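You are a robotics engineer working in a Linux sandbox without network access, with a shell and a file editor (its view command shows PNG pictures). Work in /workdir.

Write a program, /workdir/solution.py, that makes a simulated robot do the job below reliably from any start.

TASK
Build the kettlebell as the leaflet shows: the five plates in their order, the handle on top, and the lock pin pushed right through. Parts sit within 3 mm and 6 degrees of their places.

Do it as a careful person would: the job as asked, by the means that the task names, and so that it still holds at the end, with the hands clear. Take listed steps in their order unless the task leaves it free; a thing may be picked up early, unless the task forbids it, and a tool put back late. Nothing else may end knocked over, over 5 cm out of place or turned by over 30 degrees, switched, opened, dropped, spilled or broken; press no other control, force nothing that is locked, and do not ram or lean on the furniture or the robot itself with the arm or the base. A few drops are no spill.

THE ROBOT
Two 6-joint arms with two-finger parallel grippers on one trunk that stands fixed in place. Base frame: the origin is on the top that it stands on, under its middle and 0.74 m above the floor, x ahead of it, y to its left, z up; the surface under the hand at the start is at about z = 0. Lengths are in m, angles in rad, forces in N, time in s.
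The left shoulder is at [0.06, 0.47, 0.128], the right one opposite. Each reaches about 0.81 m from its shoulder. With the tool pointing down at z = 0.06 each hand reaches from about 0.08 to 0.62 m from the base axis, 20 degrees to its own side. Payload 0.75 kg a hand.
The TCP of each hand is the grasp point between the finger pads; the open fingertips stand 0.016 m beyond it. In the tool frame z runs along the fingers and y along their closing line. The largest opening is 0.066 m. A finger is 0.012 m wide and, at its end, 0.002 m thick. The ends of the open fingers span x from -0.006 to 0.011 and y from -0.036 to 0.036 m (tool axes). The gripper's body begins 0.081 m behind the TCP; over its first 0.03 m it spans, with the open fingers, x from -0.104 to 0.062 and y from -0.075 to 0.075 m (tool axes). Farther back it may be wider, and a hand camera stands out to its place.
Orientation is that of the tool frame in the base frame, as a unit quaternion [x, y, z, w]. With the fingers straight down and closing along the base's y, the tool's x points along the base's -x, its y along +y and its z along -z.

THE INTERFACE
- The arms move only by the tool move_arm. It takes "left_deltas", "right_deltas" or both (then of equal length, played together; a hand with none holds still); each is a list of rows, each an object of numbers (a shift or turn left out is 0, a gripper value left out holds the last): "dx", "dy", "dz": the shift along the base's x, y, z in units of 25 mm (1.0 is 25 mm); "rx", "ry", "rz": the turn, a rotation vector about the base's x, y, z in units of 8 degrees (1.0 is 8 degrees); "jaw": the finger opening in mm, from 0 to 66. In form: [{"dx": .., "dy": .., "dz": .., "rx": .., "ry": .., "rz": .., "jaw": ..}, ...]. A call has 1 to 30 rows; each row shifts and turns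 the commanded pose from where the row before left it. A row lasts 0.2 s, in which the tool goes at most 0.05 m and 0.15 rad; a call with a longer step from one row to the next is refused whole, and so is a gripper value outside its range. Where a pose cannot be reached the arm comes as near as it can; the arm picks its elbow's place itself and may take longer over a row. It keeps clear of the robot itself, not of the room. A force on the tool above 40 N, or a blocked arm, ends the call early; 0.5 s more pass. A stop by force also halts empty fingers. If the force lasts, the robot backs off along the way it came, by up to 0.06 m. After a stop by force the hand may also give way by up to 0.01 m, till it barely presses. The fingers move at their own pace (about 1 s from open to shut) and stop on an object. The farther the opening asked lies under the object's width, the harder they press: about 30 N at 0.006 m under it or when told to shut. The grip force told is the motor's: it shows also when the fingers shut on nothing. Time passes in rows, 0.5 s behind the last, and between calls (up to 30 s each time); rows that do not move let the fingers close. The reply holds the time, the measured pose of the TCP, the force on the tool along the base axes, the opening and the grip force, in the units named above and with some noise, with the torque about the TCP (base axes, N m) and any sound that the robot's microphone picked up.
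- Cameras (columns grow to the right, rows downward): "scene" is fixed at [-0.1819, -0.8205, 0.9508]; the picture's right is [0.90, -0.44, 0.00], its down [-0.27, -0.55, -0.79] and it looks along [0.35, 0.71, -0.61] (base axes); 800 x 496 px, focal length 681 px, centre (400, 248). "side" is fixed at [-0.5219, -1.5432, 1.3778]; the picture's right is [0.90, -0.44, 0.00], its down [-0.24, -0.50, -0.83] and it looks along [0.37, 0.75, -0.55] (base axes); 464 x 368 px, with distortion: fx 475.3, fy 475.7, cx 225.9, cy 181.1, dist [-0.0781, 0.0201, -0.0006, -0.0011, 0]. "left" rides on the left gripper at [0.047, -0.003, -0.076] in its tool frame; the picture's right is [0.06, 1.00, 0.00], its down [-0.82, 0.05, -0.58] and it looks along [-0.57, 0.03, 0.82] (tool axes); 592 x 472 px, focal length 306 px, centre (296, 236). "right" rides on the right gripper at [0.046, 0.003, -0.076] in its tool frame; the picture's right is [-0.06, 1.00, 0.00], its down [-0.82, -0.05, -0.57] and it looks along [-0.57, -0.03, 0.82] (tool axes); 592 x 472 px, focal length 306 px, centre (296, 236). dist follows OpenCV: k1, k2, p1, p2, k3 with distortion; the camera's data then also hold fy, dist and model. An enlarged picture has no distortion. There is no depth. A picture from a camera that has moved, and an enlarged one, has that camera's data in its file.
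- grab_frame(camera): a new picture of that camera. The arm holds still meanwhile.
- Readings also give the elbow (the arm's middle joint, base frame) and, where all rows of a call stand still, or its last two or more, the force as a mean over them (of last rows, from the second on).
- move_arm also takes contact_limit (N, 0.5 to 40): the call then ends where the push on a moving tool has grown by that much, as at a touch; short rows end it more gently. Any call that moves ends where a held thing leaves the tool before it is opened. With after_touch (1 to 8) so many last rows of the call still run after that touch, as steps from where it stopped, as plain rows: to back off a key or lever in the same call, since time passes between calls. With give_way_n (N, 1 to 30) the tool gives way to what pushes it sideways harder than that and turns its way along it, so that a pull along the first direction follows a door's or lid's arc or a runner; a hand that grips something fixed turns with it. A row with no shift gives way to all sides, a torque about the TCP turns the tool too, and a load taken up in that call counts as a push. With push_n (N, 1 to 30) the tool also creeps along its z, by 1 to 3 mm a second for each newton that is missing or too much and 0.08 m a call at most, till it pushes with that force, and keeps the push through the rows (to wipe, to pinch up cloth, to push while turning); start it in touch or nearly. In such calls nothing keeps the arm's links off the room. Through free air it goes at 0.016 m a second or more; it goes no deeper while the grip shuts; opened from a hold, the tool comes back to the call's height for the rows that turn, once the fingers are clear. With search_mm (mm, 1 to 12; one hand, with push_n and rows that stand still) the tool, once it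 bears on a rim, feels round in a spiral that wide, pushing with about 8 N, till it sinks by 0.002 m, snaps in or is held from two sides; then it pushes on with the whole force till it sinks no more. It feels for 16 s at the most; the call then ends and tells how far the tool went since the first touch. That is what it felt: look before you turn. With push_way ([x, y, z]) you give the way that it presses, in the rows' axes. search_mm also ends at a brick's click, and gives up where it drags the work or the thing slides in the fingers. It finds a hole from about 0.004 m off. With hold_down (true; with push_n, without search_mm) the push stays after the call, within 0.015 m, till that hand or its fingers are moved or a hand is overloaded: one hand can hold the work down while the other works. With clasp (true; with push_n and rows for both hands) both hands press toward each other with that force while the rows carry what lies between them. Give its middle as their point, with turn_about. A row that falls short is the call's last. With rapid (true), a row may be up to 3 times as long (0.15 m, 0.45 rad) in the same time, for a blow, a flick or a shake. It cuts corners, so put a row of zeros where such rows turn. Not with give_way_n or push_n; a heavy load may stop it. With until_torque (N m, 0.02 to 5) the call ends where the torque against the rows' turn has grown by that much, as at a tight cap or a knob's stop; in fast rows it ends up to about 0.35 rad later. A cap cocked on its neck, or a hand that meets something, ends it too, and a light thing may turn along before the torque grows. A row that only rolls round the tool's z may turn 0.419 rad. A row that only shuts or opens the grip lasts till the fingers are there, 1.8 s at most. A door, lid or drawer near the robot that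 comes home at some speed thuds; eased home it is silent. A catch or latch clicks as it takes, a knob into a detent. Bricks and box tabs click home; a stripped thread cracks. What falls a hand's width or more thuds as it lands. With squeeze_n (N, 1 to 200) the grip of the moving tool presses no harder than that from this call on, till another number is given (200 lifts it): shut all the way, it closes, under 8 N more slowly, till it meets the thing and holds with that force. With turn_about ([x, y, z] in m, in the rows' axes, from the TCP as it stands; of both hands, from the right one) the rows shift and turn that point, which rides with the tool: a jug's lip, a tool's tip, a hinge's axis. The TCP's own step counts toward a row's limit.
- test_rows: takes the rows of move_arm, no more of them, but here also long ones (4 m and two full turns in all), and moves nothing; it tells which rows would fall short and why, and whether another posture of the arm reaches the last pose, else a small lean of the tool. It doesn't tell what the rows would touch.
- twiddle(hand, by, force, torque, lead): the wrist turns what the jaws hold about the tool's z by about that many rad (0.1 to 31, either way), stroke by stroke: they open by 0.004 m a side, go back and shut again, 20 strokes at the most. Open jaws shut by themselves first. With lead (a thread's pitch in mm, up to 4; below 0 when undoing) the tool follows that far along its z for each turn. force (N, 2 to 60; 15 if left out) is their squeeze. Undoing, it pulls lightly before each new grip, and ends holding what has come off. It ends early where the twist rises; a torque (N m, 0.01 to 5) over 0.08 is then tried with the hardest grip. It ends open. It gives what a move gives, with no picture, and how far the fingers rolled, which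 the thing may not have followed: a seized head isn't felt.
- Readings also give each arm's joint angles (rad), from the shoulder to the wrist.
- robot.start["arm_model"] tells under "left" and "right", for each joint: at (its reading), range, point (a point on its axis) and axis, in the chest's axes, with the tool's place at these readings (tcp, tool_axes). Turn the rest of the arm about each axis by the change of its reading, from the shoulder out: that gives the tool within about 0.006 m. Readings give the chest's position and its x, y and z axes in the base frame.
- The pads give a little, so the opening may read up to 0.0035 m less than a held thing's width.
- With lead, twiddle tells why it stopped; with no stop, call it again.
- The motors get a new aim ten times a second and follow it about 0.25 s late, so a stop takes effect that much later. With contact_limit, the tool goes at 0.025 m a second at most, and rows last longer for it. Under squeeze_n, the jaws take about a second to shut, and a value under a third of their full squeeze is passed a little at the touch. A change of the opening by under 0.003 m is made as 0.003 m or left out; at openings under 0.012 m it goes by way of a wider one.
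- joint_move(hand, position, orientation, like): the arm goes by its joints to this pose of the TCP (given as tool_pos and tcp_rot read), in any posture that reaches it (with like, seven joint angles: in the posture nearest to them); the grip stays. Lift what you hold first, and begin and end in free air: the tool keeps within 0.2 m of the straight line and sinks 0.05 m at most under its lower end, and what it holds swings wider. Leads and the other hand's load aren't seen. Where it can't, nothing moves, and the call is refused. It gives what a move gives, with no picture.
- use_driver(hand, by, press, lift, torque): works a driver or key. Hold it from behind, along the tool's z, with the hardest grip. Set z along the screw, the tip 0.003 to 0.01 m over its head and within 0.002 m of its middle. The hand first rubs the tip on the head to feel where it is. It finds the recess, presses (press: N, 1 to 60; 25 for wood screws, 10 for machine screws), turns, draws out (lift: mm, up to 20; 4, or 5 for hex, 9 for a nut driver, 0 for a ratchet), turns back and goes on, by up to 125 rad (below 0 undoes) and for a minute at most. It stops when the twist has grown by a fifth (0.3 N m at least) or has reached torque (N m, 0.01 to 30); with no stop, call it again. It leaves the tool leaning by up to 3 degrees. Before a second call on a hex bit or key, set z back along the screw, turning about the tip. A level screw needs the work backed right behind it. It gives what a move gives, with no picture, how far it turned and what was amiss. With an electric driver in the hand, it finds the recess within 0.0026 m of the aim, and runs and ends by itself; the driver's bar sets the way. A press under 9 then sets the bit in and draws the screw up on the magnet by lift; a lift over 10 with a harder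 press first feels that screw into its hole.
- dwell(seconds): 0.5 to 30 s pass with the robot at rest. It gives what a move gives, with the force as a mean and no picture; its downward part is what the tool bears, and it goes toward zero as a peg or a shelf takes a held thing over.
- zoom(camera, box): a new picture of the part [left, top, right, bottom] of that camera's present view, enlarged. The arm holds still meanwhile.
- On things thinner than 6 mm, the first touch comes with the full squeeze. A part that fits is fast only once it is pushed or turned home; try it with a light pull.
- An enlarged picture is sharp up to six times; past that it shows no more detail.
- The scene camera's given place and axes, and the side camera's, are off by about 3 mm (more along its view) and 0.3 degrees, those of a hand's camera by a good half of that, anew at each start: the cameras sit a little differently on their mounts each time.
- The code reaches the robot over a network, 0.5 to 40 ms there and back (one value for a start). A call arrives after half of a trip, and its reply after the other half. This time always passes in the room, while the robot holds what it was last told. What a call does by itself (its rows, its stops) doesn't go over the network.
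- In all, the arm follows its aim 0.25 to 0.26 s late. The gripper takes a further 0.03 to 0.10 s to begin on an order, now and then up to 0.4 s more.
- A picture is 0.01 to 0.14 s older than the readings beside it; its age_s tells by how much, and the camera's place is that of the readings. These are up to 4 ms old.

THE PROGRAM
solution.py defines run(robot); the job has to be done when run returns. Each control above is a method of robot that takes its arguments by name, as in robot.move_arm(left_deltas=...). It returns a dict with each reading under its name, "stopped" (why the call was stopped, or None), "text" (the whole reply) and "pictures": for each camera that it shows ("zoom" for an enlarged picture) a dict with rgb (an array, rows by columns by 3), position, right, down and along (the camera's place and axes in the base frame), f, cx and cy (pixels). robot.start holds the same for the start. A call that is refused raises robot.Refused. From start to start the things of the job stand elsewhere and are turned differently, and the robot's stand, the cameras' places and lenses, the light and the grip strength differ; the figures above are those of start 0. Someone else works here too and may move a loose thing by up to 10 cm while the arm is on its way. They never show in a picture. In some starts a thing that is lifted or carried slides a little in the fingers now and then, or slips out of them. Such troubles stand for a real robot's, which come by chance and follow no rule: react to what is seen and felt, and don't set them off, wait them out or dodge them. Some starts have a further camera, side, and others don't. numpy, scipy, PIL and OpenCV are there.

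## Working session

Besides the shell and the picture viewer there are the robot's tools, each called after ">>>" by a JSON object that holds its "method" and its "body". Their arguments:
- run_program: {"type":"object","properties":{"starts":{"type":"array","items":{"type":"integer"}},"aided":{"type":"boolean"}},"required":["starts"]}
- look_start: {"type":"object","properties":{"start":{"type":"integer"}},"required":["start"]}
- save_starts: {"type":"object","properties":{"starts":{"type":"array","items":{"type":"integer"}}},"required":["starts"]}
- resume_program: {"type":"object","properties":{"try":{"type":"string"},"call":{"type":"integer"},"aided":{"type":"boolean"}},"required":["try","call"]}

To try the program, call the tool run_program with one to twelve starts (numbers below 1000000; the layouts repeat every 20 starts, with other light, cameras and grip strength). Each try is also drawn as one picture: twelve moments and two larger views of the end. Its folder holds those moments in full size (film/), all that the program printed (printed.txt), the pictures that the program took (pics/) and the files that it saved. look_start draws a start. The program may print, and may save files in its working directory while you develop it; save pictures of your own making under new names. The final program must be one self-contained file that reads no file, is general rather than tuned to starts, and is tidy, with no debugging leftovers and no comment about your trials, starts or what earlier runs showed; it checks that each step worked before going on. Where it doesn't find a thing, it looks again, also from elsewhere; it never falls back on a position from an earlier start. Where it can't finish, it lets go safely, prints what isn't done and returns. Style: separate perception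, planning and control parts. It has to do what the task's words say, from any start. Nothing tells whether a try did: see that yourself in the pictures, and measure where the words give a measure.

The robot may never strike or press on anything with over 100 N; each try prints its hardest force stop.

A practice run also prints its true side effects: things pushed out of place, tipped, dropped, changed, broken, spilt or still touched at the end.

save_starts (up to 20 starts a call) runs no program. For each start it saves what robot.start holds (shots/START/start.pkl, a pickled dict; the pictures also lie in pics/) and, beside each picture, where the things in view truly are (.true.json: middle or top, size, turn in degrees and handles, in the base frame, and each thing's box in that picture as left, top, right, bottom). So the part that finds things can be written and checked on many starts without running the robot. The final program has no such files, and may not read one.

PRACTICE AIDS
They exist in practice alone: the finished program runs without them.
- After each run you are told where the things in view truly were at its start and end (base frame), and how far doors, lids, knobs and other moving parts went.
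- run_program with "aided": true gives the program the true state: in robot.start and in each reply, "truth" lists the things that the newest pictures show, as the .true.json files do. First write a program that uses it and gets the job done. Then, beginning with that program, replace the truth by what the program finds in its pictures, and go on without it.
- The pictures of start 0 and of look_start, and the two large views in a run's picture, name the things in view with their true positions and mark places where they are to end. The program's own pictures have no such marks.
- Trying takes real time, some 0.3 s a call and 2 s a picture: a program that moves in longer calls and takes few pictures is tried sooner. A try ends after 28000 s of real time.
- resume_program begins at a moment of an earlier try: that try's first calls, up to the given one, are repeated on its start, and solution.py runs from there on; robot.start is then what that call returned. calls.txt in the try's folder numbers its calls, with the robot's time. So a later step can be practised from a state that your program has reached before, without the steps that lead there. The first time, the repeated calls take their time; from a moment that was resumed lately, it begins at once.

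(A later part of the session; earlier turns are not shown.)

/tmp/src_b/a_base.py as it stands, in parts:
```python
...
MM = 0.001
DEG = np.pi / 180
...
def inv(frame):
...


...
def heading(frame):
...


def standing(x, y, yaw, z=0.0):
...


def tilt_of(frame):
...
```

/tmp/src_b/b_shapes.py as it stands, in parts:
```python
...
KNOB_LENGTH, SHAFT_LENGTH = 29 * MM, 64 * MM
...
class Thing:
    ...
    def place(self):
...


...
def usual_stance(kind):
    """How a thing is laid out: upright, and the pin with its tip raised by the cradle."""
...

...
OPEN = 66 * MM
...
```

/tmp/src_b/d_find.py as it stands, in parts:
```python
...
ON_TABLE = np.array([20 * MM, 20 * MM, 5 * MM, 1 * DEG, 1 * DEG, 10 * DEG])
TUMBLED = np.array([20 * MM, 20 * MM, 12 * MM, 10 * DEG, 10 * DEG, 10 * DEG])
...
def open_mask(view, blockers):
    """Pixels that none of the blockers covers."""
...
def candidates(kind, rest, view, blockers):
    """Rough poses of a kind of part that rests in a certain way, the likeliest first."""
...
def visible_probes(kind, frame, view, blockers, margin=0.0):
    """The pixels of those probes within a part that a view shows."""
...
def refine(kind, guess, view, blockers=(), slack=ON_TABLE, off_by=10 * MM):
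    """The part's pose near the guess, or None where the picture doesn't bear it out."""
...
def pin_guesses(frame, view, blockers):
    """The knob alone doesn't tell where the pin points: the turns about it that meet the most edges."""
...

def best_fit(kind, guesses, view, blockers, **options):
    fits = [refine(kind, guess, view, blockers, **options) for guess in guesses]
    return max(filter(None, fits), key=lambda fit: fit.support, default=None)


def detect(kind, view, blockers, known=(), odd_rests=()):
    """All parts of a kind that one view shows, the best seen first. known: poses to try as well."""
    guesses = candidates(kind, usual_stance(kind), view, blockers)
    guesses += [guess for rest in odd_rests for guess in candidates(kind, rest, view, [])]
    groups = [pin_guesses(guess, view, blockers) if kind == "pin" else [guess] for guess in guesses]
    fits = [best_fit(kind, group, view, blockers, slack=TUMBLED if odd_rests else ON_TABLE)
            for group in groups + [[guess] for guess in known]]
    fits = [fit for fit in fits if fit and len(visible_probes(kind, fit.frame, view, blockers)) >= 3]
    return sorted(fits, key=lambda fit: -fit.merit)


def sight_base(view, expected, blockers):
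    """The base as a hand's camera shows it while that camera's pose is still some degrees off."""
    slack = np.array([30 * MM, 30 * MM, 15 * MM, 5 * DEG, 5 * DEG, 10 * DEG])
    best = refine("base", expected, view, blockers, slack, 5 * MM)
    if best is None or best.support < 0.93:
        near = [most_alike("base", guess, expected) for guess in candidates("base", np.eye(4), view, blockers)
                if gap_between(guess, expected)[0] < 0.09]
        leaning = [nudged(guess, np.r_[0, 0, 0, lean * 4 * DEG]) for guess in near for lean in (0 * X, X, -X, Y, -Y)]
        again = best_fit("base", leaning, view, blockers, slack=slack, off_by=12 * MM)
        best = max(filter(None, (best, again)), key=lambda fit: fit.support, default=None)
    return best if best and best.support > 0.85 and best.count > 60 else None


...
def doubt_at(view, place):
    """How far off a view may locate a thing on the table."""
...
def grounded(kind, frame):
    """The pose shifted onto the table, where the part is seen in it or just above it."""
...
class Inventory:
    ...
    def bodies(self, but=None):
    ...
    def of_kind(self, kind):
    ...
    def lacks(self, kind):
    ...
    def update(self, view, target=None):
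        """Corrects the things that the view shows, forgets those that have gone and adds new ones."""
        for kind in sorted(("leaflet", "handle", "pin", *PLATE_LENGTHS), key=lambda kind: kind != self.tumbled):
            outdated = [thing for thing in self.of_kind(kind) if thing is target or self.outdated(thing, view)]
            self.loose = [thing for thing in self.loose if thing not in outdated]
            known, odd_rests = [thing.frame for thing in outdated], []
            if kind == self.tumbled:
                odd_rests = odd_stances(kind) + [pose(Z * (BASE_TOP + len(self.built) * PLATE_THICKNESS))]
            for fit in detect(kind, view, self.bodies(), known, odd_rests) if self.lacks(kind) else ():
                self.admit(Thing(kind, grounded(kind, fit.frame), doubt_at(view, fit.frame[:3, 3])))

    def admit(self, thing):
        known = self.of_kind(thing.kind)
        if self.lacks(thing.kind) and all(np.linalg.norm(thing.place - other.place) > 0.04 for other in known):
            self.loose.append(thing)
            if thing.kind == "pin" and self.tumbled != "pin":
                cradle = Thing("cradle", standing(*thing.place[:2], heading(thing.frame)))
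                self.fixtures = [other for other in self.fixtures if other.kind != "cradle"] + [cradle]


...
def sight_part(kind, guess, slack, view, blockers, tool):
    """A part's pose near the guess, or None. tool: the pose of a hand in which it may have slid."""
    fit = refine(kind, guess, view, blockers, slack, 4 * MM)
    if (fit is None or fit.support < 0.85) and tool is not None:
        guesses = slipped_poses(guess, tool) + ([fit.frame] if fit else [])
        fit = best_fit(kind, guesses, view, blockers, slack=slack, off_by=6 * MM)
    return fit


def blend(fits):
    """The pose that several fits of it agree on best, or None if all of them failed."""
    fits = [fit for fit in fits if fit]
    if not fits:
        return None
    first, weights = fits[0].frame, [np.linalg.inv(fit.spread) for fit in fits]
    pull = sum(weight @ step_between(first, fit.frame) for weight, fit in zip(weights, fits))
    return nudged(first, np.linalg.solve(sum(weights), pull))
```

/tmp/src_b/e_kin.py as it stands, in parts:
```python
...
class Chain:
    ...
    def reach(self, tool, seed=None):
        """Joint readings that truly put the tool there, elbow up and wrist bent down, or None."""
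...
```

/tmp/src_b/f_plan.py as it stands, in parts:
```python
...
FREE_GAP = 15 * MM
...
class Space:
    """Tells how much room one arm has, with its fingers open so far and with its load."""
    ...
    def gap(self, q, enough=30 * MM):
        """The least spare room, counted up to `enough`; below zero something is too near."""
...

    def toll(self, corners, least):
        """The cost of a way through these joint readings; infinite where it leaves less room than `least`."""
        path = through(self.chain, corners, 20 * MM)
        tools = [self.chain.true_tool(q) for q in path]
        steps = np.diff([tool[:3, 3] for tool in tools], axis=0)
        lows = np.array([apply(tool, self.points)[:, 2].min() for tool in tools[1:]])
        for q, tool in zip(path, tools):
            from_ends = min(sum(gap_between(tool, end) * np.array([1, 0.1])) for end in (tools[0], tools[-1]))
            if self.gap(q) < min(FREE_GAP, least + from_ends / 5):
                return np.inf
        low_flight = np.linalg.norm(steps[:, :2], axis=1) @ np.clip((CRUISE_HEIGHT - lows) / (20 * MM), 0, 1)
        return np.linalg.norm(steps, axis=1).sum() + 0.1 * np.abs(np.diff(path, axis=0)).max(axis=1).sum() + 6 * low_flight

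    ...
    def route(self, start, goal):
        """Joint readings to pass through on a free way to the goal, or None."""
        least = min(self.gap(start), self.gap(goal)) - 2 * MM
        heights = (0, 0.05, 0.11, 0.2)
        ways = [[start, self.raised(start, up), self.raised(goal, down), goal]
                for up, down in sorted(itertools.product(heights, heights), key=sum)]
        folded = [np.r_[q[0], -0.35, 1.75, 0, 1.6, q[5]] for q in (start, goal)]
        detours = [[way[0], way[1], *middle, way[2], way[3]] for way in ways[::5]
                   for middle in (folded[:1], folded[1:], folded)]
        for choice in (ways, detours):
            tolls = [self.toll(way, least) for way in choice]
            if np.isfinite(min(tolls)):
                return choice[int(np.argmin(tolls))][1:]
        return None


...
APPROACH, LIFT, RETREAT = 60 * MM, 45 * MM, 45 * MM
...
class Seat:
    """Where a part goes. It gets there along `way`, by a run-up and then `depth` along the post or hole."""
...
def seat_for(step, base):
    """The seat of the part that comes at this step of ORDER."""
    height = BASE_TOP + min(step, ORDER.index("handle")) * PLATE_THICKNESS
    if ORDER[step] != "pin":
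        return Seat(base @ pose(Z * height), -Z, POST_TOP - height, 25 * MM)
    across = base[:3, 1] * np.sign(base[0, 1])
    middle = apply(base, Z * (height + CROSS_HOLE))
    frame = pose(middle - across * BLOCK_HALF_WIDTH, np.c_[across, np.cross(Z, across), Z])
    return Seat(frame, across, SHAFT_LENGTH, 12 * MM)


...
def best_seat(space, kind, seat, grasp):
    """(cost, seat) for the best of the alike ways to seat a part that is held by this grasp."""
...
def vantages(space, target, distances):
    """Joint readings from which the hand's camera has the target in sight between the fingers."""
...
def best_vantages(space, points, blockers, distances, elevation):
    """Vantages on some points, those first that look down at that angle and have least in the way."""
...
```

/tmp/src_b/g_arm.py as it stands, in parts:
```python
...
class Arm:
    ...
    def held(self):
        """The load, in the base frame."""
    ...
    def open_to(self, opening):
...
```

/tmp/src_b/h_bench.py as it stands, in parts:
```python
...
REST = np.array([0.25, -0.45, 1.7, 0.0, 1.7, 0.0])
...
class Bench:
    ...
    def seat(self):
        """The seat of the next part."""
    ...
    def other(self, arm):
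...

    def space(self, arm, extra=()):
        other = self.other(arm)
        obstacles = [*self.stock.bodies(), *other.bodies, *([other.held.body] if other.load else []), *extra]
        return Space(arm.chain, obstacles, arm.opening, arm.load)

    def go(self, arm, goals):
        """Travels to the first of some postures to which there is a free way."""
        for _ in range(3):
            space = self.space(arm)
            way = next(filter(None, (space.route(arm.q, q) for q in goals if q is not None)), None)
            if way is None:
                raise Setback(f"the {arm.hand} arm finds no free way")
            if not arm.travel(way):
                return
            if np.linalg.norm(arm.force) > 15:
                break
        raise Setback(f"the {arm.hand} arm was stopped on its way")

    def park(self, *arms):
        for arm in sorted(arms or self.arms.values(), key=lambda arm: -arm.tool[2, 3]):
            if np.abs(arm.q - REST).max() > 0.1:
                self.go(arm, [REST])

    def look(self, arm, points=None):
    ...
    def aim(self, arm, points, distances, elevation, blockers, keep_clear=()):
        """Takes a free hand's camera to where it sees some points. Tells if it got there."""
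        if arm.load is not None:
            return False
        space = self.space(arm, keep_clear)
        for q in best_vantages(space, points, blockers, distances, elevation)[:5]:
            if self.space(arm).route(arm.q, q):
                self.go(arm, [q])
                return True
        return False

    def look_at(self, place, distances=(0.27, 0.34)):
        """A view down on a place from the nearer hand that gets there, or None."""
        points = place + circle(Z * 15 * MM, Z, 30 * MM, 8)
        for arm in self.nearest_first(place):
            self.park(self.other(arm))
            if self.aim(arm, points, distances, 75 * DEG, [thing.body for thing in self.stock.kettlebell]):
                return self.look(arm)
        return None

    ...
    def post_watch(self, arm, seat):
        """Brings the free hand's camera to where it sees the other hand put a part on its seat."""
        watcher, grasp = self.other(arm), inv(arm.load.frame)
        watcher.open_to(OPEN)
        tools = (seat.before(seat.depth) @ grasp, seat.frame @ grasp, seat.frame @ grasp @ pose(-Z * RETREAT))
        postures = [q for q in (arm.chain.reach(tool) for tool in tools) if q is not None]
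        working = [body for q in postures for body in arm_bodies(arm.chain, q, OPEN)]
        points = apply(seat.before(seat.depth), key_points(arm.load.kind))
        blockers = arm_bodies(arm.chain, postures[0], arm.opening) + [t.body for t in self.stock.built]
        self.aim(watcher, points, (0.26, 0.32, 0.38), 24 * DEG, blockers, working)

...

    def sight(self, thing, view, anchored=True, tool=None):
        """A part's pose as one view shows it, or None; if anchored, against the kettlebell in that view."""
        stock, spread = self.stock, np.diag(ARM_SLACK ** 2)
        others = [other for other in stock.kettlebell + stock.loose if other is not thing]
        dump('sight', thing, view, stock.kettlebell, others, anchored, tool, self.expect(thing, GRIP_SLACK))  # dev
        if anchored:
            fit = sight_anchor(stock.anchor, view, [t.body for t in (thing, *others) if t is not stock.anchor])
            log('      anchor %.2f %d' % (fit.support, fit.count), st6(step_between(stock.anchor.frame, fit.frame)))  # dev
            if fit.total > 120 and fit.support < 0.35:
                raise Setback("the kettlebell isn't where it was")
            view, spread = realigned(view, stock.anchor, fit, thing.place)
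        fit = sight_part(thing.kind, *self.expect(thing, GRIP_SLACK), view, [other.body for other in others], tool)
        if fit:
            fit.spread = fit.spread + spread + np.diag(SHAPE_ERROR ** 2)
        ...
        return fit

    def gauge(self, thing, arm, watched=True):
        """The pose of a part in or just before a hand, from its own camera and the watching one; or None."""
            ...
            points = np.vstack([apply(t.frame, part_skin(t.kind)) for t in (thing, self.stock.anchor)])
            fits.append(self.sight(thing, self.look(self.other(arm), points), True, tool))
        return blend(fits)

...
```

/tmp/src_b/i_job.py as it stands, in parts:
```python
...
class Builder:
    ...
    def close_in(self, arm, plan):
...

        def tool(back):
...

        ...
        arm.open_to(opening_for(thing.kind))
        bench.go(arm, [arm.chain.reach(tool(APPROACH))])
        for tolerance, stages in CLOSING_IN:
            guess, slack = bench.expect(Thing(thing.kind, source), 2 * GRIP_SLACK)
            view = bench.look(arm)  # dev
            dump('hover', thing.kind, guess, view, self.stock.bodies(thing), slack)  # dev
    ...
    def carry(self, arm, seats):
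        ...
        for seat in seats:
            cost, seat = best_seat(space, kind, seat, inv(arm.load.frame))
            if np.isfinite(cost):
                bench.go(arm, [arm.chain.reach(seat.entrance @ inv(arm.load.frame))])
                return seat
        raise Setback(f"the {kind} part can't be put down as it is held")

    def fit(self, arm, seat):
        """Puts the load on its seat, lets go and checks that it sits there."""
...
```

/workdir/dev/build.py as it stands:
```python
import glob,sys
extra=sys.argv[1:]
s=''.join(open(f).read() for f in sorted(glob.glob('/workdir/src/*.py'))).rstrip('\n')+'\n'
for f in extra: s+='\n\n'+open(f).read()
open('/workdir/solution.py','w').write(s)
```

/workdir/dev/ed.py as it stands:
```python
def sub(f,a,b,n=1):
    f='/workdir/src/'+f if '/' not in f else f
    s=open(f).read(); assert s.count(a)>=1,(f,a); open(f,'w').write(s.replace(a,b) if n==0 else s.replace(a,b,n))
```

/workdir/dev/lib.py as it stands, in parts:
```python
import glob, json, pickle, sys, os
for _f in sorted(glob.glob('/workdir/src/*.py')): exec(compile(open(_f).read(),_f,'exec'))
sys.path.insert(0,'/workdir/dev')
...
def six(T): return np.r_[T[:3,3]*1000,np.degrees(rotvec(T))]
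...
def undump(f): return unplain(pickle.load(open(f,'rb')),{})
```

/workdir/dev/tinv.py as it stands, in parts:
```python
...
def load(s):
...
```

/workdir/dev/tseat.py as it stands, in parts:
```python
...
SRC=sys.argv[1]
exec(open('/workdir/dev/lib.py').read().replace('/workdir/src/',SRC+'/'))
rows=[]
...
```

```bash
cd /workdir; cat > /tmp/e1.py <<'EOF'
exec(open('/workdir/dev/ed.py').read())
# detect: level fits first, no duplicates
sub('d_find.py','''    guesses = candidates(kind, usual_stance(kind), view, blockers)
    guesses += [guess for rest in odd_rests for guess in candidates(kind, rest, view, [])]
    groups = [pin_guesses(guess, view, blockers) if kind == "pin" else [guess] for guess in guesses]
    fits = [best_fit(kind, group, view, blockers, slack=TUMBLED if odd_rests else ON_TABLE)
            for group in groups + [[guess] for guess in known]]
    fits = [fit for fit in fits if fit and len(visible_probes(kind, fit.frame, view, blockers)) >= 3]
    return sorted(fits, key=lambda fit: -fit.merit)
''','''    def fits_for(guesses, slack):
        groups = [pin_guesses(guess, view, blockers) if kind == "pin" else [guess] for guess in guesses]
        return [best_fit(kind, group, view, blockers, slack=slack) for group in groups + [[guess] for guess in known]]

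    def likelihood(fit):
        return fit.merit * (1.0 if kind == "pin" or tilt_of(fit.frame) < 3 * DEG else 0.85)

    fits = fits_for(candidates(kind, usual_stance(kind), view, blockers), ON_TABLE)
    if odd_rests:
        fits += fits_for([guess for rest in odd_rests for guess in candidates(kind, rest, view, [])], TUMBLED)
    fits = [fit for fit in fits if fit and len(visible_probes(kind, fit.frame, view, blockers)) >= 3]
    return sorted(fits, key=likelihood, reverse=True)
''')
sub('d_find.py','''                self.admit(Thing(kind, grounded(kind, fit.frame), doubt_at(view, fit.frame[:3, 3])))

    def admit(self, thing):
        known = self.of_kind(thing.kind)
        if self.lacks(thing.kind) and all(np.linalg.norm(thing.place - other.place) > 0.04 for other in known):
            self.loose.append(thing)
            if thing.kind == "pin" and self.tumbled != "pin":
                cradle = Thing("cradle", standing(*thing.place[:2], heading(thing.frame)))
                self.fixtures = [other for other in self.fixtures if other.kind != "cradle"] + [cradle]
''','''                thing = Thing(kind, grounded(kind, fit.frame), doubt_at(view, fit.frame[:3, 3]))
                if self.lacks(kind) and self.is_new(thing, view):
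                    self.admit(thing)

    def is_new(self, thing, view):
        """Whether a thing is more than a second reading of one that is known."""
        alike = [other for other in self.loose + self.built if other.kind == thing.kind]
        shown = visible_probes(thing.kind, thing.frame, view, self.bodies())
        own = open_mask(view, [other.body for other in alike if other in self.loose])[shown[:, 1], shown[:, 0]]
        return own.sum() >= max(3, len(shown) / 2) and clearance_of_middles(thing, alike) > 10 * MM

    def admit(self, thing):
        self.loose.append(thing)
        if thing.kind == "pin" and self.tumbled != "pin":
            cradle = Thing("cradle", standing(*thing.place[:2], heading(thing.frame)))
            self.fixtures = [other for other in self.fixtures if other.kind != "cradle"] + [cradle]
''')
EOF
python3 /tmp/e1.py; python3 - <<'EOF'
exec(open('/workdir/dev/ed.py').read())
sub('d_find.py','''        alike = [other for other in self.loose + self.built if other.kind == thing.kind]
        shown = visible_probes(thing.kind, thing.frame, view, self.bodies())
        own = open_mask(view, [other.body for other in alike if other in self.loose])[shown[:, 1], shown[:, 0]]
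        return own.sum() >= max(3, len(shown) / 2) and clearance_of_middles(thing, alike) > 10 * MM
''','''        alike, shown = self.of_kind(thing.kind), visible_probes(thing.kind, thing.frame, view, self.bodies())
        apart = open_mask(view, [other.body for other in alike])[shown[:, 1], shown[:, 0]]
        return (apart.sum() >= max(3, len(shown) / 2)
                and all(np.linalg.norm(thing.place - other.place) > 0.025 for other in alike))
''')
EOF
cat > dev/tins.py <<'EOF'
import sys
SRC=sys.argv[1]
exec(open('/workdir/dev/lib.py').read().replace('/workdir/src/',SRC+'/'))
import time
for f in sorted(glob.glob(sys.argv[2])):
    d=undump(f); view,stock=d[:2]; thing=d[2] if len(d)>2 else None
    k=thing.kind if thing else stock.tumbled
    t=time.time(); stock.update(view,thing)
    print(f[5:],k,stock.tumbled,[six(t.frame).round(0) for t in stock.of_kind(k)],'%.1fs'%(time.time()-t))
EOF
export OMP_NUM_THREADS=1; python3 dev/tins.py /tmp/src_025 'runs/025_start12/[iu]*.pkl' > /tmp/o1 & python3 dev/tins.py src 'runs/025_start12/[iu]*.pkl' > /tmp/o2; wait; sed 's/array//g; s/  */ /g' /tmp/o1; echo; sed 's/array//g; s/  */ /g' /tmp/o2
```

```text
025_start12/inspect_012.pkl yellow None [([362., -17., 0., 0., 0., 78.]), ([359., 419., 1., 1., 1., 84.])] 0.3s
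025_start12/inspect_055.pkl yellow yellow [([362., -17., 0., 0., 0., 78.]), ([470., 100., 38., -19., 32., 45.])] 1.2s
025_start12/inspect_087.pkl yellow yellow [([362., -17., 5., 8., 5., 79.]), ([518., 148., 0., -1., -0., 40.])] 1.4s
025_start12/inspect_131.pkl red red [([ 487., 356., 6., 4., -17., -151.])] 1.4s
025_start12/inspect_162.pkl red red [([477., 361., 9., 15., 6., 28.])] 1.4s
025_start12/inspect_177.pkl yellow None [([493., 189., 1., 1., -1., 41.])] 0.2s
025_start12/inspect_227.pkl yellow yellow [([418., 144., 5., 3., 6., 88.])] 1.1s
025_start12/inspect_231.pkl yellow yellow [([438., 147., 4., 6., 7., 87.])] 1.1s
025_start12/inspect_272.pkl handle None [([548., 18., 0., 0., 0., 85.])] 0.4s
025_start12/inspect_283.pkl pin None [([ 314., -200., 17., -0., -13., -2.])] 0.5s
025_start12/inspect_290.pkl pin pin [([323., 1., 12., 2., 8., 1.])] 2.2s
025_start12/update_053.pkl yellow yellow [([362., -17., 0., 0., 0., 78.]), ([350., 25., 19., 8., 18., -86.])] 1.0s
025_start12/update_054.pkl yellow yellow [([362., -17., 0., 0., 0., 78.]), ([350., 25., 19., 8., 18., -86.])] 0.0s
025_start12/update_085.pkl yellow yellow [([362., -17., 0., 0., 0., 78.]), ([493., 167., 36., 72., 26., 58.])] 1.2s
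025_start12/update_086.pkl yellow yellow [([493., 167., 36., 72., 26., 58.]), ([362., -17., 5., 8., 5., 79.])] 1.2s
025_start12/update_129.pkl red red [([465., 347., 16., -7., 12., 26.])] 1.1s
025_start12/update_130.pkl red red [([465., 347., 16., -7., 12., 26.])] 0.0s
025_start12/update_160.pkl red red [([484., 358., 1., -2., -1., 29.])] 1.1s
025_start12/update_161.pkl red red [([484., 358., 1., -2., -1., 29.])] 0.0s
025_start12/update_202.pkl yellow yellow [] 0.6s
025_start12/update_203.pkl yellow yellow [([422., 157., 2., -3., 1., -91.])] 1.1s
025_start12/update_225.pkl yellow yellow [([418., 146., 1., 0., -0., -91.])] 0.1s
025_start12/update_226.pkl yellow yellow [([422., 157., 2., -3., 1., -91.])] 1.2s
025_start12/update_260.pkl teal teal [([253., 302., 3., 5., 2., 88.])] 0.9s
025_start12/update_261.pkl teal teal [([253., 302., 3., 5., 2., 88.])] 0.0s

025_start12/inspect_012.pkl yellow None [([362., -17., 0., 0., 0., 78.]), ([359., 419., 1., 1., 1., 84.])] 0.4s
025_start12/inspect_055.pkl yellow yellow [([362., -17., 0., 0., 0., 78.]), ([470., 100., 38., -19., 33., 45.])] 1.4s
025_start12/inspect_087.pkl yellow yellow [([362., -17., 5., 8., 5., 79.]), ([518., 148., 0., 0., -0., 40.])] 1.5s
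025_start12/inspect_131.pkl red red [([485., 358., 0., 0., -0., 29.])] 1.6s
025_start12/inspect_162.pkl red red [([481., 359., 0., 0., -0., 29.])] 1.5s
025_start12/inspect_177.pkl yellow None [([493., 189., 1., 1., -1., 41.])] 0.2s
025_start12/inspect_227.pkl yellow yellow [([419., 143., 2., -0., 2., 88.])] 1.1s
025_start12/inspect_231.pkl yellow yellow [([439., 147., 2., -2., 1., -93.])] 1.2s
025_start12/inspect_272.pkl handle None [([548., 18., 0., 0., 0., 85.])] 0.4s
025_start12/inspect_283.pkl pin None [([ 314., -200., 17., -0., -13., -2.])] 0.5s
025_start12/inspect_290.pkl pin pin [([323., 1., 12., 2., 8., 1.])] 2.2s
025_start12/update_053.pkl yellow yellow [([362., -17., 0., 0., 0., 78.]), ([482., 200., 37., 4., 36., -20.])] 1.0s
025_start12/update_054.pkl yellow yellow [([362., -17., 0., 0., 0., 78.]), ([350., 25., 19., 8., 18., -86.])] 0.0s
025_start12/update_085.pkl yellow yellow [([362., -17., 0., 0., 0., 78.]), ([521., 147., 0., 0., 0., 40.])] 1.3s
025_start12/update_086.pkl yellow yellow [([493., 167., 36., 72., 26., 58.]), ([361., -17., 1., 1., 2., 77.])] 1.4s
025_start12/update_129.pkl red red [([485., 357., 0., -0., -0., 28.])] 1.1s
025_start12/update_130.pkl red red [([465., 347., 16., -7., 12., 26.])] 0.0s
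025_start12/update_160.pkl red red [([484., 358., 1., -2., -1., 29.])] 1.1s
025_start12/update_161.pkl red red [([484., 358., 1., -2., -1., 29.])] 0.0s
025_start12/update_202.pkl yellow yellow [] 0.6s
025_start12/update_203.pkl yellow yellow [([420., 149., 1., 1., -1., 89.])] 1.2s
025_start12/update_225.pkl yellow yellow [([418., 146., 1., 0., -0., -91.])] 0.1s
025_start12/update_226.pkl yellow yellow [([422., 153., 3., 3., -1., 90.])] 1.2s
025_start12/update_260.pkl teal teal [([253., 302., 0., 0., -0., 87.])] 0.9s
025_start12/update_261.pkl teal teal [([253., 302., 3., 5., 2., 88.])] 0.0s
```

```bash
cd /workdir; python3 - <<'EOF'
exec(open('/workdir/dev/ed.py').read())
sub('h_bench.py','''    def space(self, arm, extra=()):
        other = self.other(arm)
        obstacles = [*self.stock.bodies(), *other.bodies, *([other.held.body] if other.load else []), *extra]
        return Space(arm.chain, obstacles, arm.opening, arm.load)
''','''    def space(self, arm, extra=(), opening=None):
        other = self.other(arm)
        obstacles = [*self.stock.bodies(), *other.bodies, *([other.held.body] if other.load else []), *extra]
        return Space(arm.chain, obstacles, arm.opening if opening is None else opening, arm.load)
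''')
sub('h_bench.py','''        space = self.space(arm, keep_clear)
        for q in best_vantages(space, points, blockers, distances, elevation)[:5]:
            if self.space(arm).route(arm.q, q):
                self.go(arm, [q])
                return True
''','''        for q in best_vantages(self.space(arm, keep_clear, OPEN), points, blockers, distances, elevation)[:5]:
            if self.space(arm).route(arm.q, q):
                self.go(arm, [q])
                arm.open_to(OPEN)
                return True
''')
sub('h_bench.py','''        watcher.open_to(OPEN)
''','')
sub('h_bench.py','''            self.park(self.other(arm))
            choice = vantages(self.space(arm), apply''','''            self.park(self.other(arm))
            arm.open_to(OPEN)
            choice = vantages(self.space(arm), apply''')
# anchor check only for the watcher
sub('h_bench.py','''    def sight(self, thing, view, anchored=True, tool=None):
        """A part's pose as one view shows it, or None; if anchored, against the kettlebell in that view."""
''','''    def sight(self, thing, view, anchored=True, tool=None, watching=False):
        """A part's pose as one view shows it, or None; if anchored, against the kettlebell in that view."""
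''')
sub('h_bench.py','''            if fit.total > 120 and fit.support < 0.35:''','''            if watching and fit.total > 120 and fit.support < 0.35:''')
sub('h_bench.py','''self.look(self.other(arm), points), True, tool))''','''self.look(self.other(arm), points), True, tool, watching=True))''')
sub('f_plan.py','return Seat(frame, across, SHAFT_LENGTH, 12 * MM)','return Seat(frame, across, SHAFT_LENGTH, 20 * MM)')
sub('f_plan.py','''    def toll(self, corners, least):
        """The cost of a way through these joint readings; infinite where it leaves less room than `least`."""
''','''    def toll(self, corners, least, most):
        """The cost of a way through joint readings; infinite unless its room grows from `least` at the ends to `most`."""
''')
sub('f_plan.py','''            if self.gap(q) < min(FREE_GAP, least + from_ends / 5):''','''            if self.gap(q) < min(most, least + from_ends / 5):''')
sub('f_plan.py','''        for choice in (ways, detours):
            tolls = [self.toll(way, least) for way in choice]
''','''        for most, choice in itertools.product((FREE_GAP, 4 * MM), (ways, detours)):
            tolls = [self.toll(way, least, most) for way in choice]
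''')
sub('i_job.py','''            cost, seat = best_seat(space, kind, seat, inv(arm.load.frame))
            if np.isfinite(cost):
                bench.go(arm, [arm.chain.reach(seat.entrance @ inv(arm.load.frame))])
                return seat
''','''            cost, seat = best_seat(space, kind, seat, inv(arm.load.frame))
            goal = arm.chain.reach(seat.entrance @ inv(arm.load.frame)) if np.isfinite(cost) else None
            if goal is not None and bench.space(arm).route(arm.q, goal):
                bench.go(arm, goal)
                return seat
''')
sub('h_bench.py','''    def go(self, arm, goals):
        """Travels to the first of some postures to which there is a free way."""
        for _ in range(3):
            space = self.space(arm)
            way = next(filter(None, (space.route(arm.q, q) for q in goals if q is not None)), None)
            if way is None:
''','''    def go(self, arm, goal):
        """Travels to a posture by a free way."""
        for _ in range(3):
            way = None if goal is None else self.space(arm).route(arm.q, goal)
            if way is None:
''')
sub('h_bench.py','self.go(arm, [REST])','self.go(arm, REST)')
sub('h_bench.py','self.go(arm, [q])','self.go(arm, q)',0)
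sub('i_job.py','bench.go(arm, [arm.chain.reach(tool(APPROACH))])','bench.go(arm, arm.chain.reach(tool(APPROACH)))')
sub('i_job.py','view = bench.look(arm)  # dev','view = bench.look(arm)')
EOF
grep -n "\.go(" src/*.py; export OMP_NUM_THREADS=1; python3 dev/tplan.py 0 1 2 3 4 5 6 7 8 9 > /tmp/o1 & python3 dev/tplan.py 10 11 12 13 14 15 16 17 18 19 > /tmp/o2; wait; cat /tmp/o1 /tmp/o2 | cut -c1-420
```

```text
src/h_bench.py:56:                self.go(arm, REST)
src/h_bench.py:75:                self.go(arm, q)
src/h_bench.py:129:                    self.go(arm, q)
src/i_job.py:103:        bench.go(arm, arm.chain.reach(tool(APPROACH)))
src/i_job.py:149:                bench.go(arm, goal)
0 [0.35 0.13] | te l 0.38 t8 e85/86 | ye l 0.35 t0 e147/80 | re l 0.34 t0 e96/80 | ye RELAY[0.26 0.  ] r 0.73 t0 e83/70 9s | ye l 0.35 t0 e73/80 | te l 0.35 t0 e116/80 | ha r 1.47 t48 e93/49 | pi r 0.47 t48 e136/68 22s
1 [ 0.35 -0.02] | te r 0.43 t8 e105/57 | ye r 0.42 t8 e103/57 | re l 0.70 t24 e83/65 | ye l 0.58 t24 e79/65 | te l 0.53 t16 e90/54 | ha r 0.46 t25 e110/63 | pi r 0.56 t30 e161/87 6s
2 [ 0.3  -0.02] | te r 0.39 t8 e115/67 | ye r 0.36 t8 e113/67 | re l 0.48 t16 e86/65 | ye l 0.44 t16 e108/65 | te l 0.47 t16 e134/65 | ha r 0.38 t15 e74/56 | pi r 0.59 t20 e162/86 6s
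3 [0.35 0.03] | te l 0.40 t8 e92/60 | ye l 0.38 t8 e111/60 | re l 0.40 t8 e91/60 | ye r 0.67 t24 e114/62 | te r 0.54 t24 e96/62 | ha r 0.73 t30 e76/50 | pi r 0.52 t33 e153/87 7s
4 [0.35 0.13] | te l 0.41 t8 e158/86 | ye l 0.35 t0 e130/80 | re l 0.34 t0 e102/80 | ye DRAG l 1.16 [ 0. 70.  0.] grasp [ -2.59   0.    20.14   0.   165.     0.  ] e53 25s | ye l 0.52 t16 e76/92 | te l 0.41 t8 e66/86 | ha r 1.40 t48 e86/50 | pi r 0.47 t48 e136/68 32s
5 [0.3  0.08] | te l 0.38 t8 e107/84 | ye l 0.34 t0 e113/76 | re l 0.42 t8 e84/84 | ye r 0.88 t32 e92/66 | te l 0.35 t0 e136/76 | ha r 0.72 t36 e70/57 | pi r 0.48 t33 e147/71 6s
6 [0.3  0.03] | te l 0.38 t8 e104/70 | ye l 0.36 t0 e119/61 | re l 0.36 t0 e80/61 | ye r 0.47 t16 e83/61 | te r 0.45 t16 e104/61 | ha r 0.55 t30 e90/61 | pi r 0.50 t33 e157/87 6s
7 [0.2  0.08] | te l 0.40 t8 e141/96 | ye l 0.34 t0 e123/88 | re l 0.35 t0 e139/88 | ye r 0.57 t24 e93/69 | te r 0.52 t16 e139/57 | ha r 0.57 t30 e110/59 | pi r 1.06 t12 e146/46 6s
8 [0.25 0.08] | te l 0.39 t8 e131/90 | ye l 0.35 t0 e138/83 | re l 0.34 t0 e107/83 | ye r 0.70 t24 e74/63 | te r 0.56 t24 e95/63 | ha r 0.67 t30 e91/52 | pi r 0.59 t25 e147/71 7s
9 [0.35 0.13] | te l 0.39 t8 e78/86 | ye l 0.35 t0 e136/80 | re l 0.34 t0 e95/80 | ye l 1.05 t32 e76/104 | te l 0.35 t0 e140/80 | ha r 1.44 t48 e99/49 | pi r 0.47 t48 e136/68 6s
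10 [0.3  0.03] | te l 0.39 t8 e119/70 | ye l 0.36 t0 e106/61 | re l 0.36 t0 e94/61 | ye r 0.52 t16 e102/61 | te r 0.45 t16 e133/61 | ha r 0.56 t30 e104/61 | pi r 0.50 t33 e157/87 6s
11 [0.35 0.13] | te l 0.38 t8 e87/86 | ye l 0.34 t0 e116/80 | re l 0.34 t0 e84/80 | ye RELAY[0.23 0.  ] r 0.72 t0 e80/74 12s | ye l 0.35 t0 e77/80 | te l 0.35 t0 e133/80 | ha r 2.38 t62 e59/49 | pi r 0.47 t48 e136/68 20s
12 [0.35 0.13] | te l 0.38 t8 e95/86 | ye l 0.35 t0 e128/80 | re l 0.34 t0 e95/80 | ye l 0.84 t16 e65/92 | te l 0.35 t0 e138/80 | ha l 1.05 t36 e60/100 | pi r 0.47 t48 e136/68 7s
13 [0.25 0.08] | te l 0.39 t8 e124/90 | ye l 0.34 t0 e128/83 | re l 0.58 t8 e68/90 | ye l 0.39 t8 e73/90 | te r 0.68 t16 e120/50 | ha r 0.67 t30 e93/52 | pi r 0.59 t25 e147/71 7s
14 [0.35 0.13] | te l 0.39 t8 e130/86 | ye l 0.35 t0 e146/80 | re l 0.36 t8 e83/86 | ye RELAY[0.14 0.  ] r 0.94 t16 e71/91 10s | ye l 0.35 t0 e85/80 | te RELAY[0.2 0. ] r 0.71 t0 e94/77 9s | te l 0.35 t0 e80/80 | ha l 0.47 t25 e69/64 | pi r 0.47 t48 e136/68 24s
15 [ 0.35 -0.02] | te r 0.43 t8 e132/57 | ye r 0.43 t8 e107/57 | re DRAG r 1.60 [-35.    60.62   0.  ] grasp [ -5.    -2.1   22.5    2.1  149.82   7.85] e54 20s | re l 0.97 t24 e69/65 | ye l 0.58 t24 e87/65 | te l 0.53 t16 e103/54 | ha r 0.46 t25 e93/63 | pi r 0.56 t30 e161/87 26s
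16 [0.3  0.08] | te l 0.38 t8 e113/84 | ye l 0.35 t0 e132/76 | re l 0.50 t8 e72/84 | ye l 0.74 t16 e72/91 | te l 0.35 t0 e73/76 | ha r 0.95 t45 e68/66 | pi r 0.48 t33 e147/71 7s
17 [0.3  0.03] | te l 0.40 t8 e136/70 | ye l 0.36 t0 e132/61 | re l 0.36 t0 e92/61 | ye r 0.47 t16 e101/61 | te r 0.45 t16 e103/61 | ha l 0.50 t25 e64/73 | pi r 0.50 t33 e157/87 6s
18 [0.3  0.08] | te l 0.38 t8 e130/84 | ye l 0.35 t0 e127/76 | re l 0.34 t0 e104/76 | ye r 0.94 t32 e122/66 | te r 0.71 t24 e98/54 | ha r 0.72 t36 e89/57 | pi r 0.48 t33 e147/71 6s
19 [0.35 0.03] | te l 0.41 t8 e151/60 | ye l 0.38 t8 e116/60 | re l 0.40 t8 e91/60 | ye r 0.69 t24 e126/62 | te l 0.41 t8 e69/60 | ha r 0.67 t36 e80/66 | pi r 0.52 t33 e153/87 6s
```

```bash
cd /workdir; rm -rf /tmp/src_c; cp -r src /tmp/src_c; python3 - <<'EOF'
exec(open('/workdir/dev/ed.py').read())
sub('d_find.py','''    fit = refine(kind, guess, view, blockers, slack, 4 * MM)
    if (fit is None''','''    fit = best_of(refine(kind, guess, view, blockers, slack, off_by) for off_by in (2 * MM, 5 * MM))
    if (fit is None''')
sub('d_find.py','''def best_fit(kind, guesses, view, blockers, **options):
    fits = [refine(kind, guess, view, blockers, **options) for guess in guesses]
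    return max(filter(None, fits), key=lambda fit: fit.support, default=None)
''','''def best_of(fits):
    return max(filter(None, fits), key=lambda fit: fit.support, default=None)


def best_fit(kind, guesses, view, blockers, **options):
    return best_of(refine(kind, guess, view, blockers, **options) for guess in guesses)
''')
sub('d_find.py','''        again = best_fit("base", leaning, view, blockers, slack=slack, off_by=12 * MM)
        best = max(filter(None, (best, again)), key=lambda fit: fit.support, default=None)
''','''        best = best_of([best, best_fit("base", leaning, view, blockers, slack=slack, off_by=12 * MM)])
''')
sub('d_find.py','''    first, weights = fits[0].frame, [np.linalg.inv(fit.spread) for fit in fits]
''','''    first, weights = fits[0].frame, [np.linalg.inv(fit.spread) / (1 + 100 * (1 - fit.support) ** 2) for fit in fits]
''')
EOF
export OMP_NUM_THREADS=1; python3 dev/tseat.py /tmp/src_c 'runs/025_*/sight_*.pkl' > /tmp/o1 & python3 dev/tseat.py src 'runs/025_*/sight_*.pkl' > /tmp/o2; wait; cat /tmp/o1; echo; cat /tmp/o2
```

```text
runs/025_start0/sight_116.pkl handle False anchor 0.00 0 part 1.00 65 [ 1.01  1.58 -1.48  0.59 -0.05  0.07]
runs/025_start0/sight_117.pkl handle True anchor 0.96 74 part 0.97 253 [ 1.86 -0.53 -0.38 -0.14  0.07 -0.46]
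runs/025_start12/sight_282.pkl handle True anchor 0.96 73 part 0.96 219 [ 1.46  1.48 -0.58  0.22 -0.01  1.14]
runs/025_start12/sight_300.pkl pin True anchor 0.95 304 part 0.94 74 [-1.76 -0.93 -0.49 -0.04 -0.4   0.38]
runs/025_start7/sight_050.pkl teal True anchor 0.95 303 part 0.79 149 [-0.96  3.69 -2.17  0.57 -1.21 -0.21]
runs/025_start7/sight_071.pkl red True anchor 0.96 229 part 0.86 209 [-1.08  4.29 -2.08  0.39  0.01 -0.46]
runs/025_start7/sight_133.pkl handle False anchor 0.00 0 part 1.00 80 [-0.06  0.53 -1.95  0.12  0.02 -0.05]
0 21 [ 1.01  0.57  0.98  0.79 74.57]
1 20 [  1.49   0.55   0.97   0.95 219.25]

runs/025_start0/sight_116.pkl handle False anchor 0.00 0 part 1.00 65 [ 1.01  1.58 -1.48  0.59 -0.05  0.07]
runs/025_start0/sight_117.pkl handle True anchor 0.96 74 part 0.97 253 [ 1.86 -0.53 -0.38 -0.14  0.07 -0.46]
runs/025_start12/sight_282.pkl handle True anchor 0.96 73 part 0.96 219 [ 1.46  1.48 -0.58  0.22 -0.01  1.14]
runs/025_start12/sight_300.pkl pin True anchor 0.95 304 part 0.94 74 [-1.76 -0.93 -0.48 -0.04 -0.4   0.38]
runs/025_start7/sight_133.pkl handle False anchor 0.00 0 part 1.00 80 [-0.06  0.53 -1.95  0.12  0.02 -0.05]
0 21 [ 1.01  0.57  0.98  0.79 74.57]
1 20 [  1.15   0.36   0.98   0.95 219.25]
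```

```bash
cd /workdir; python3 dev/build.py dev/dump.py dev/drops.py; python3 -c "import ast;ast.parse(open('solution.py').read())"
```

```text
(no output)
```

>>> {"method": "run_program", "body": {"starts": [10,13,16,18]}}

```text
start 10: the program ran to its end; ended at 952 s after 419 calls; force stops 0; side effects: none; picture: runs/026_start10/film.png
truly, at the start (base frame, m): teal weight plate middle [0.095, 0.102, 0.007], turned -115.0 degrees; yellow weight plate middle [0.337, -0.094, 0.007], turned -157.0 degrees; red weight plate middle [0.427, 0.219, 0.007], turned -86.0 degrees; yellow weight plate middle [0.335, 0.181, 0.007], turned -98.0 degrees; teal weight plate middle [0.158, -0.215, 0.007], turned -23.0 degrees; kettlebell handle middle [0.493, -0.242, 0.06], turned 24.0 degrees; lock pin middle [0.282, -0.3, 0.021], turned -90.0 degrees; kettlebell base middle [0.296, 0.03, 0.058], turned -90.0 degrees; leaflet middle [0.618, 0.162, 0.133], turned -89.0 degrees
truly, at the end (base frame, m): teal weight plate middle [0.295, 0.03, 0.029], turned -90.0 degrees; yellow weight plate middle [0.296, 0.03, 0.068], turned 90.0 degrees; red weight plate middle [0.296, 0.029, 0.055], turned 90.0 degrees; yellow weight plate middle [0.296, 0.029, 0.042], turned -90.0 degrees; teal weight plate middle [0.296, 0.03, 0.081], turned -90.0 degrees; kettlebell handle middle [0.296, 0.03, 0.147], turned 89.0 degrees; lock pin middle [0.285, 0.031, 0.101], turned -91.0 degrees
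FORCED DROP travel teal
Setback: the teal part slipped out of the left hand.
FORCED DROP travel yellow
Setback: the yellow part slipped out of the left hand.
FORCED DROP on handle
Setback: the handle part slipped out of the right hand.
FORCED DROP travel pin
Setback: the pin part slipped out of the right hand.
The kettlebell is built.

start 13: the program ran to its end; ended at 1677 s after 632 calls; force stops 0; side effects: none; picture: runs/026_start13/film.png
truly, at the start (base frame, m): teal weight plate middle [0.052, 0.126, 0.007], turned -49.0 degrees; yellow weight plate middle [0.135, -0.045, 0.007], turned -156.0 degrees; red weight plate middle [0.399, 0.064, 0.007], turned -132.0 degrees; yellow weight plate middle [0.277, 0.254, 0.007], turned -128.0 degrees; teal weight plate middle [0.071, -0.184, 0.007], turned 86.0 degrees; kettlebell handle middle [0.37, -0.094, 0.06], turned 0.0 degrees; lock pin middle [0.232, -0.25, 0.021], turned -90.0 degrees; kettlebell base middle [0.246, 0.08, 0.058], turned -90.0 degrees; leaflet middle [0.595, 0.111, 0.133], turned -92.0 degrees
truly, at the end (base frame, m): teal weight plate middle [0.247, 0.079, 0.029], turned -90.0 degrees; yellow weight plate middle [0.246, 0.08, 0.068], turned -90.0 degrees; red weight plate middle [0.246, 0.08, 0.055], turned -89.0 degrees; yellow weight plate middle [0.246, 0.08, 0.042], turned -89.0 degrees; teal weight plate middle [0.247, 0.08, 0.081], turned 90.0 degrees; kettlebell handle middle [0.246, 0.079, 0.147], turned 90.0 degrees; lock pin middle [0.131, -0.375, 0.011], turned -130.0 degrees
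FORCED DROP on red
Setback: the red part slipped out of the left hand.
FORCED DROP travel yellow
Setback: the yellow part slipped out of the left hand.
FORCED DROP travel handle
Setback: the handle part slipped out of the right hand.
Setback: the pin part isn't where it was.
Setback: no hand can take the pin part as it lies.
Setback: no hand can take the pin part as it lies.
Setback: no hand can take the pin part as it lies.
Setback: no hand can take the pin part as it lies.
Setback: no hand can take the pin part as it lies.
Setback: no hand can take the pin part as it lies.
Setback: the pin part isn't where it was.
Setback: no hand can take the pin part as it lies.
Setback: no hand can take the pin part as it lies.
Setback: no hand can take the pin part as it lies.
Setback: no hand can take the pin part as it lies.
Not done: no hand can take the pin part as it lies. Parts still missing: pin.

start 16: the program ran to its end; ended at 2314 s after 661 calls; force stops 0; side effects: none; picture: runs/026_start16/film.png
truly, at the start (base frame, m): teal weight plate middle [0.141, 0.122, 0.007], turned 43.0 degrees; yellow weight plate middle [0.282, -0.053, 0.007], turned -93.0 degrees; red weight plate middle [0.476, 0.145, 0.007], turned -101.0 degrees; yellow weight plate middle [0.311, 0.332, 0.007], turned 113.0 degrees; teal weight plate middle [0.156, -0.034, 0.007], turned 125.0 degrees; kettlebell handle middle [0.434, -0.064, 0.06], turned 158.0 degrees; lock pin middle [0.282, -0.25, 0.021], turned -90.0 degrees; kettlebell base middle [0.296, 0.08, 0.058], turned -90.0 degrees; leaflet middle [0.634, 0.14, 0.133], turned -90.0 degrees
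truly, at the end (base frame, m): teal weight plate middle [0.296, 0.08, 0.029], turned -91.0 degrees; yellow weight plate middle [0.296, 0.08, 0.068], turned -90.0 degrees; red weight plate middle [0.296, 0.08, 0.055], turned -90.0 degrees; yellow weight plate middle [0.296, 0.08, 0.042], turned 89.0 degrees; teal weight plate middle [0.296, 0.08, 0.081], turned 90.0 degrees; kettlebell handle middle [0.31, -0.002, 0.06], turned 82.0 degrees; lock pin middle [0.282, -0.25, 0.021], turned -90.0 degrees
FORCED DROP on yellow
Setback: the yellow part slipped out of the right hand.
FORCED DROP above teal
Setback: the teal part slipped out of the left hand.
FORCED DROP travel handle
Setback: the handle part slipped out of the left hand.
Setback: no hand can take the handle part as it lies.
Setback: the handle part isn't where it was.
Setback: no hand can take the handle part as it lies.
Setback: no hand can take the handle part as it lies.
Setback: the handle part is nowhere to be seen.
Setback: no hand can take the handle part as it lies.
Setback: no hand can take the handle part as it lies.
Setback: the handle part is nowhere to be seen.
Setback: the handle part is nowhere to be seen.
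Setback: no hand can take the handle part as it lies.
Setback: no hand can take the handle part as it lies.
Not done: no hand can take the handle part as it lies. Parts still missing: handle, pin.

start 18: the program ran to its end; ended at 1078 s after 449 calls; force stops 0; side effects: none; picture: runs/026_start18/film.png
truly, at the start (base frame, m): teal weight plate middle [0.013, 0.196, 0.007], turned 23.0 degrees; yellow weight plate middle [0.298, -0.105, 0.007], turned -96.0 degrees; red weight plate middle [0.438, 0.314, 0.007], turned -139.0 degrees; yellow weight plate middle [0.272, 0.247, 0.007], turned 136.0 degrees; teal weight plate middle [0.173, -0.134, 0.007], turned 49.0 degrees; kettlebell handle middle [0.441, -0.048, 0.06], turned 81.0 degrees; lock pin middle [0.282, -0.25, 0.021], turned -90.0 degrees; kettlebell base middle [0.296, 0.08, 0.058], turned -90.0 degrees; leaflet middle [0.631, 0.108, 0.133], turned -89.0 degrees
truly, at the end (base frame, m): teal weight plate middle [0.296, 0.079, 0.029], turned -90.0 degrees; yellow weight plate middle [0.296, 0.08, 0.068], turned -90.0 degrees; red weight plate middle [0.296, 0.08, 0.055], turned 90.0 degrees; yellow weight plate middle [0.297, 0.079, 0.042], turned 90.0 degrees; teal weight plate middle [0.296, 0.08, 0.081], turned -91.0 degrees; kettlebell handle middle [0.296, 0.08, 0.147], turned 89.0 degrees; lock pin middle [0.285, 0.08, 0.101], turned 90.0 degrees; kettlebell base middle [0.296, 0.08, 0.058], turned -90.0 degrees
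FORCED DROP travel teal
Setback: the teal part slipped out of the left hand.
Setback: the yellow part isn't where it was.
FORCED DROP above teal
Setback: the teal part slipped out of the right hand.
FORCED DROP on handle
Setback: the handle part slipped out of the right hand.
FORCED DROP travel pin
Setback: the pin part slipped out of the right hand.
The kettlebell is built.
```

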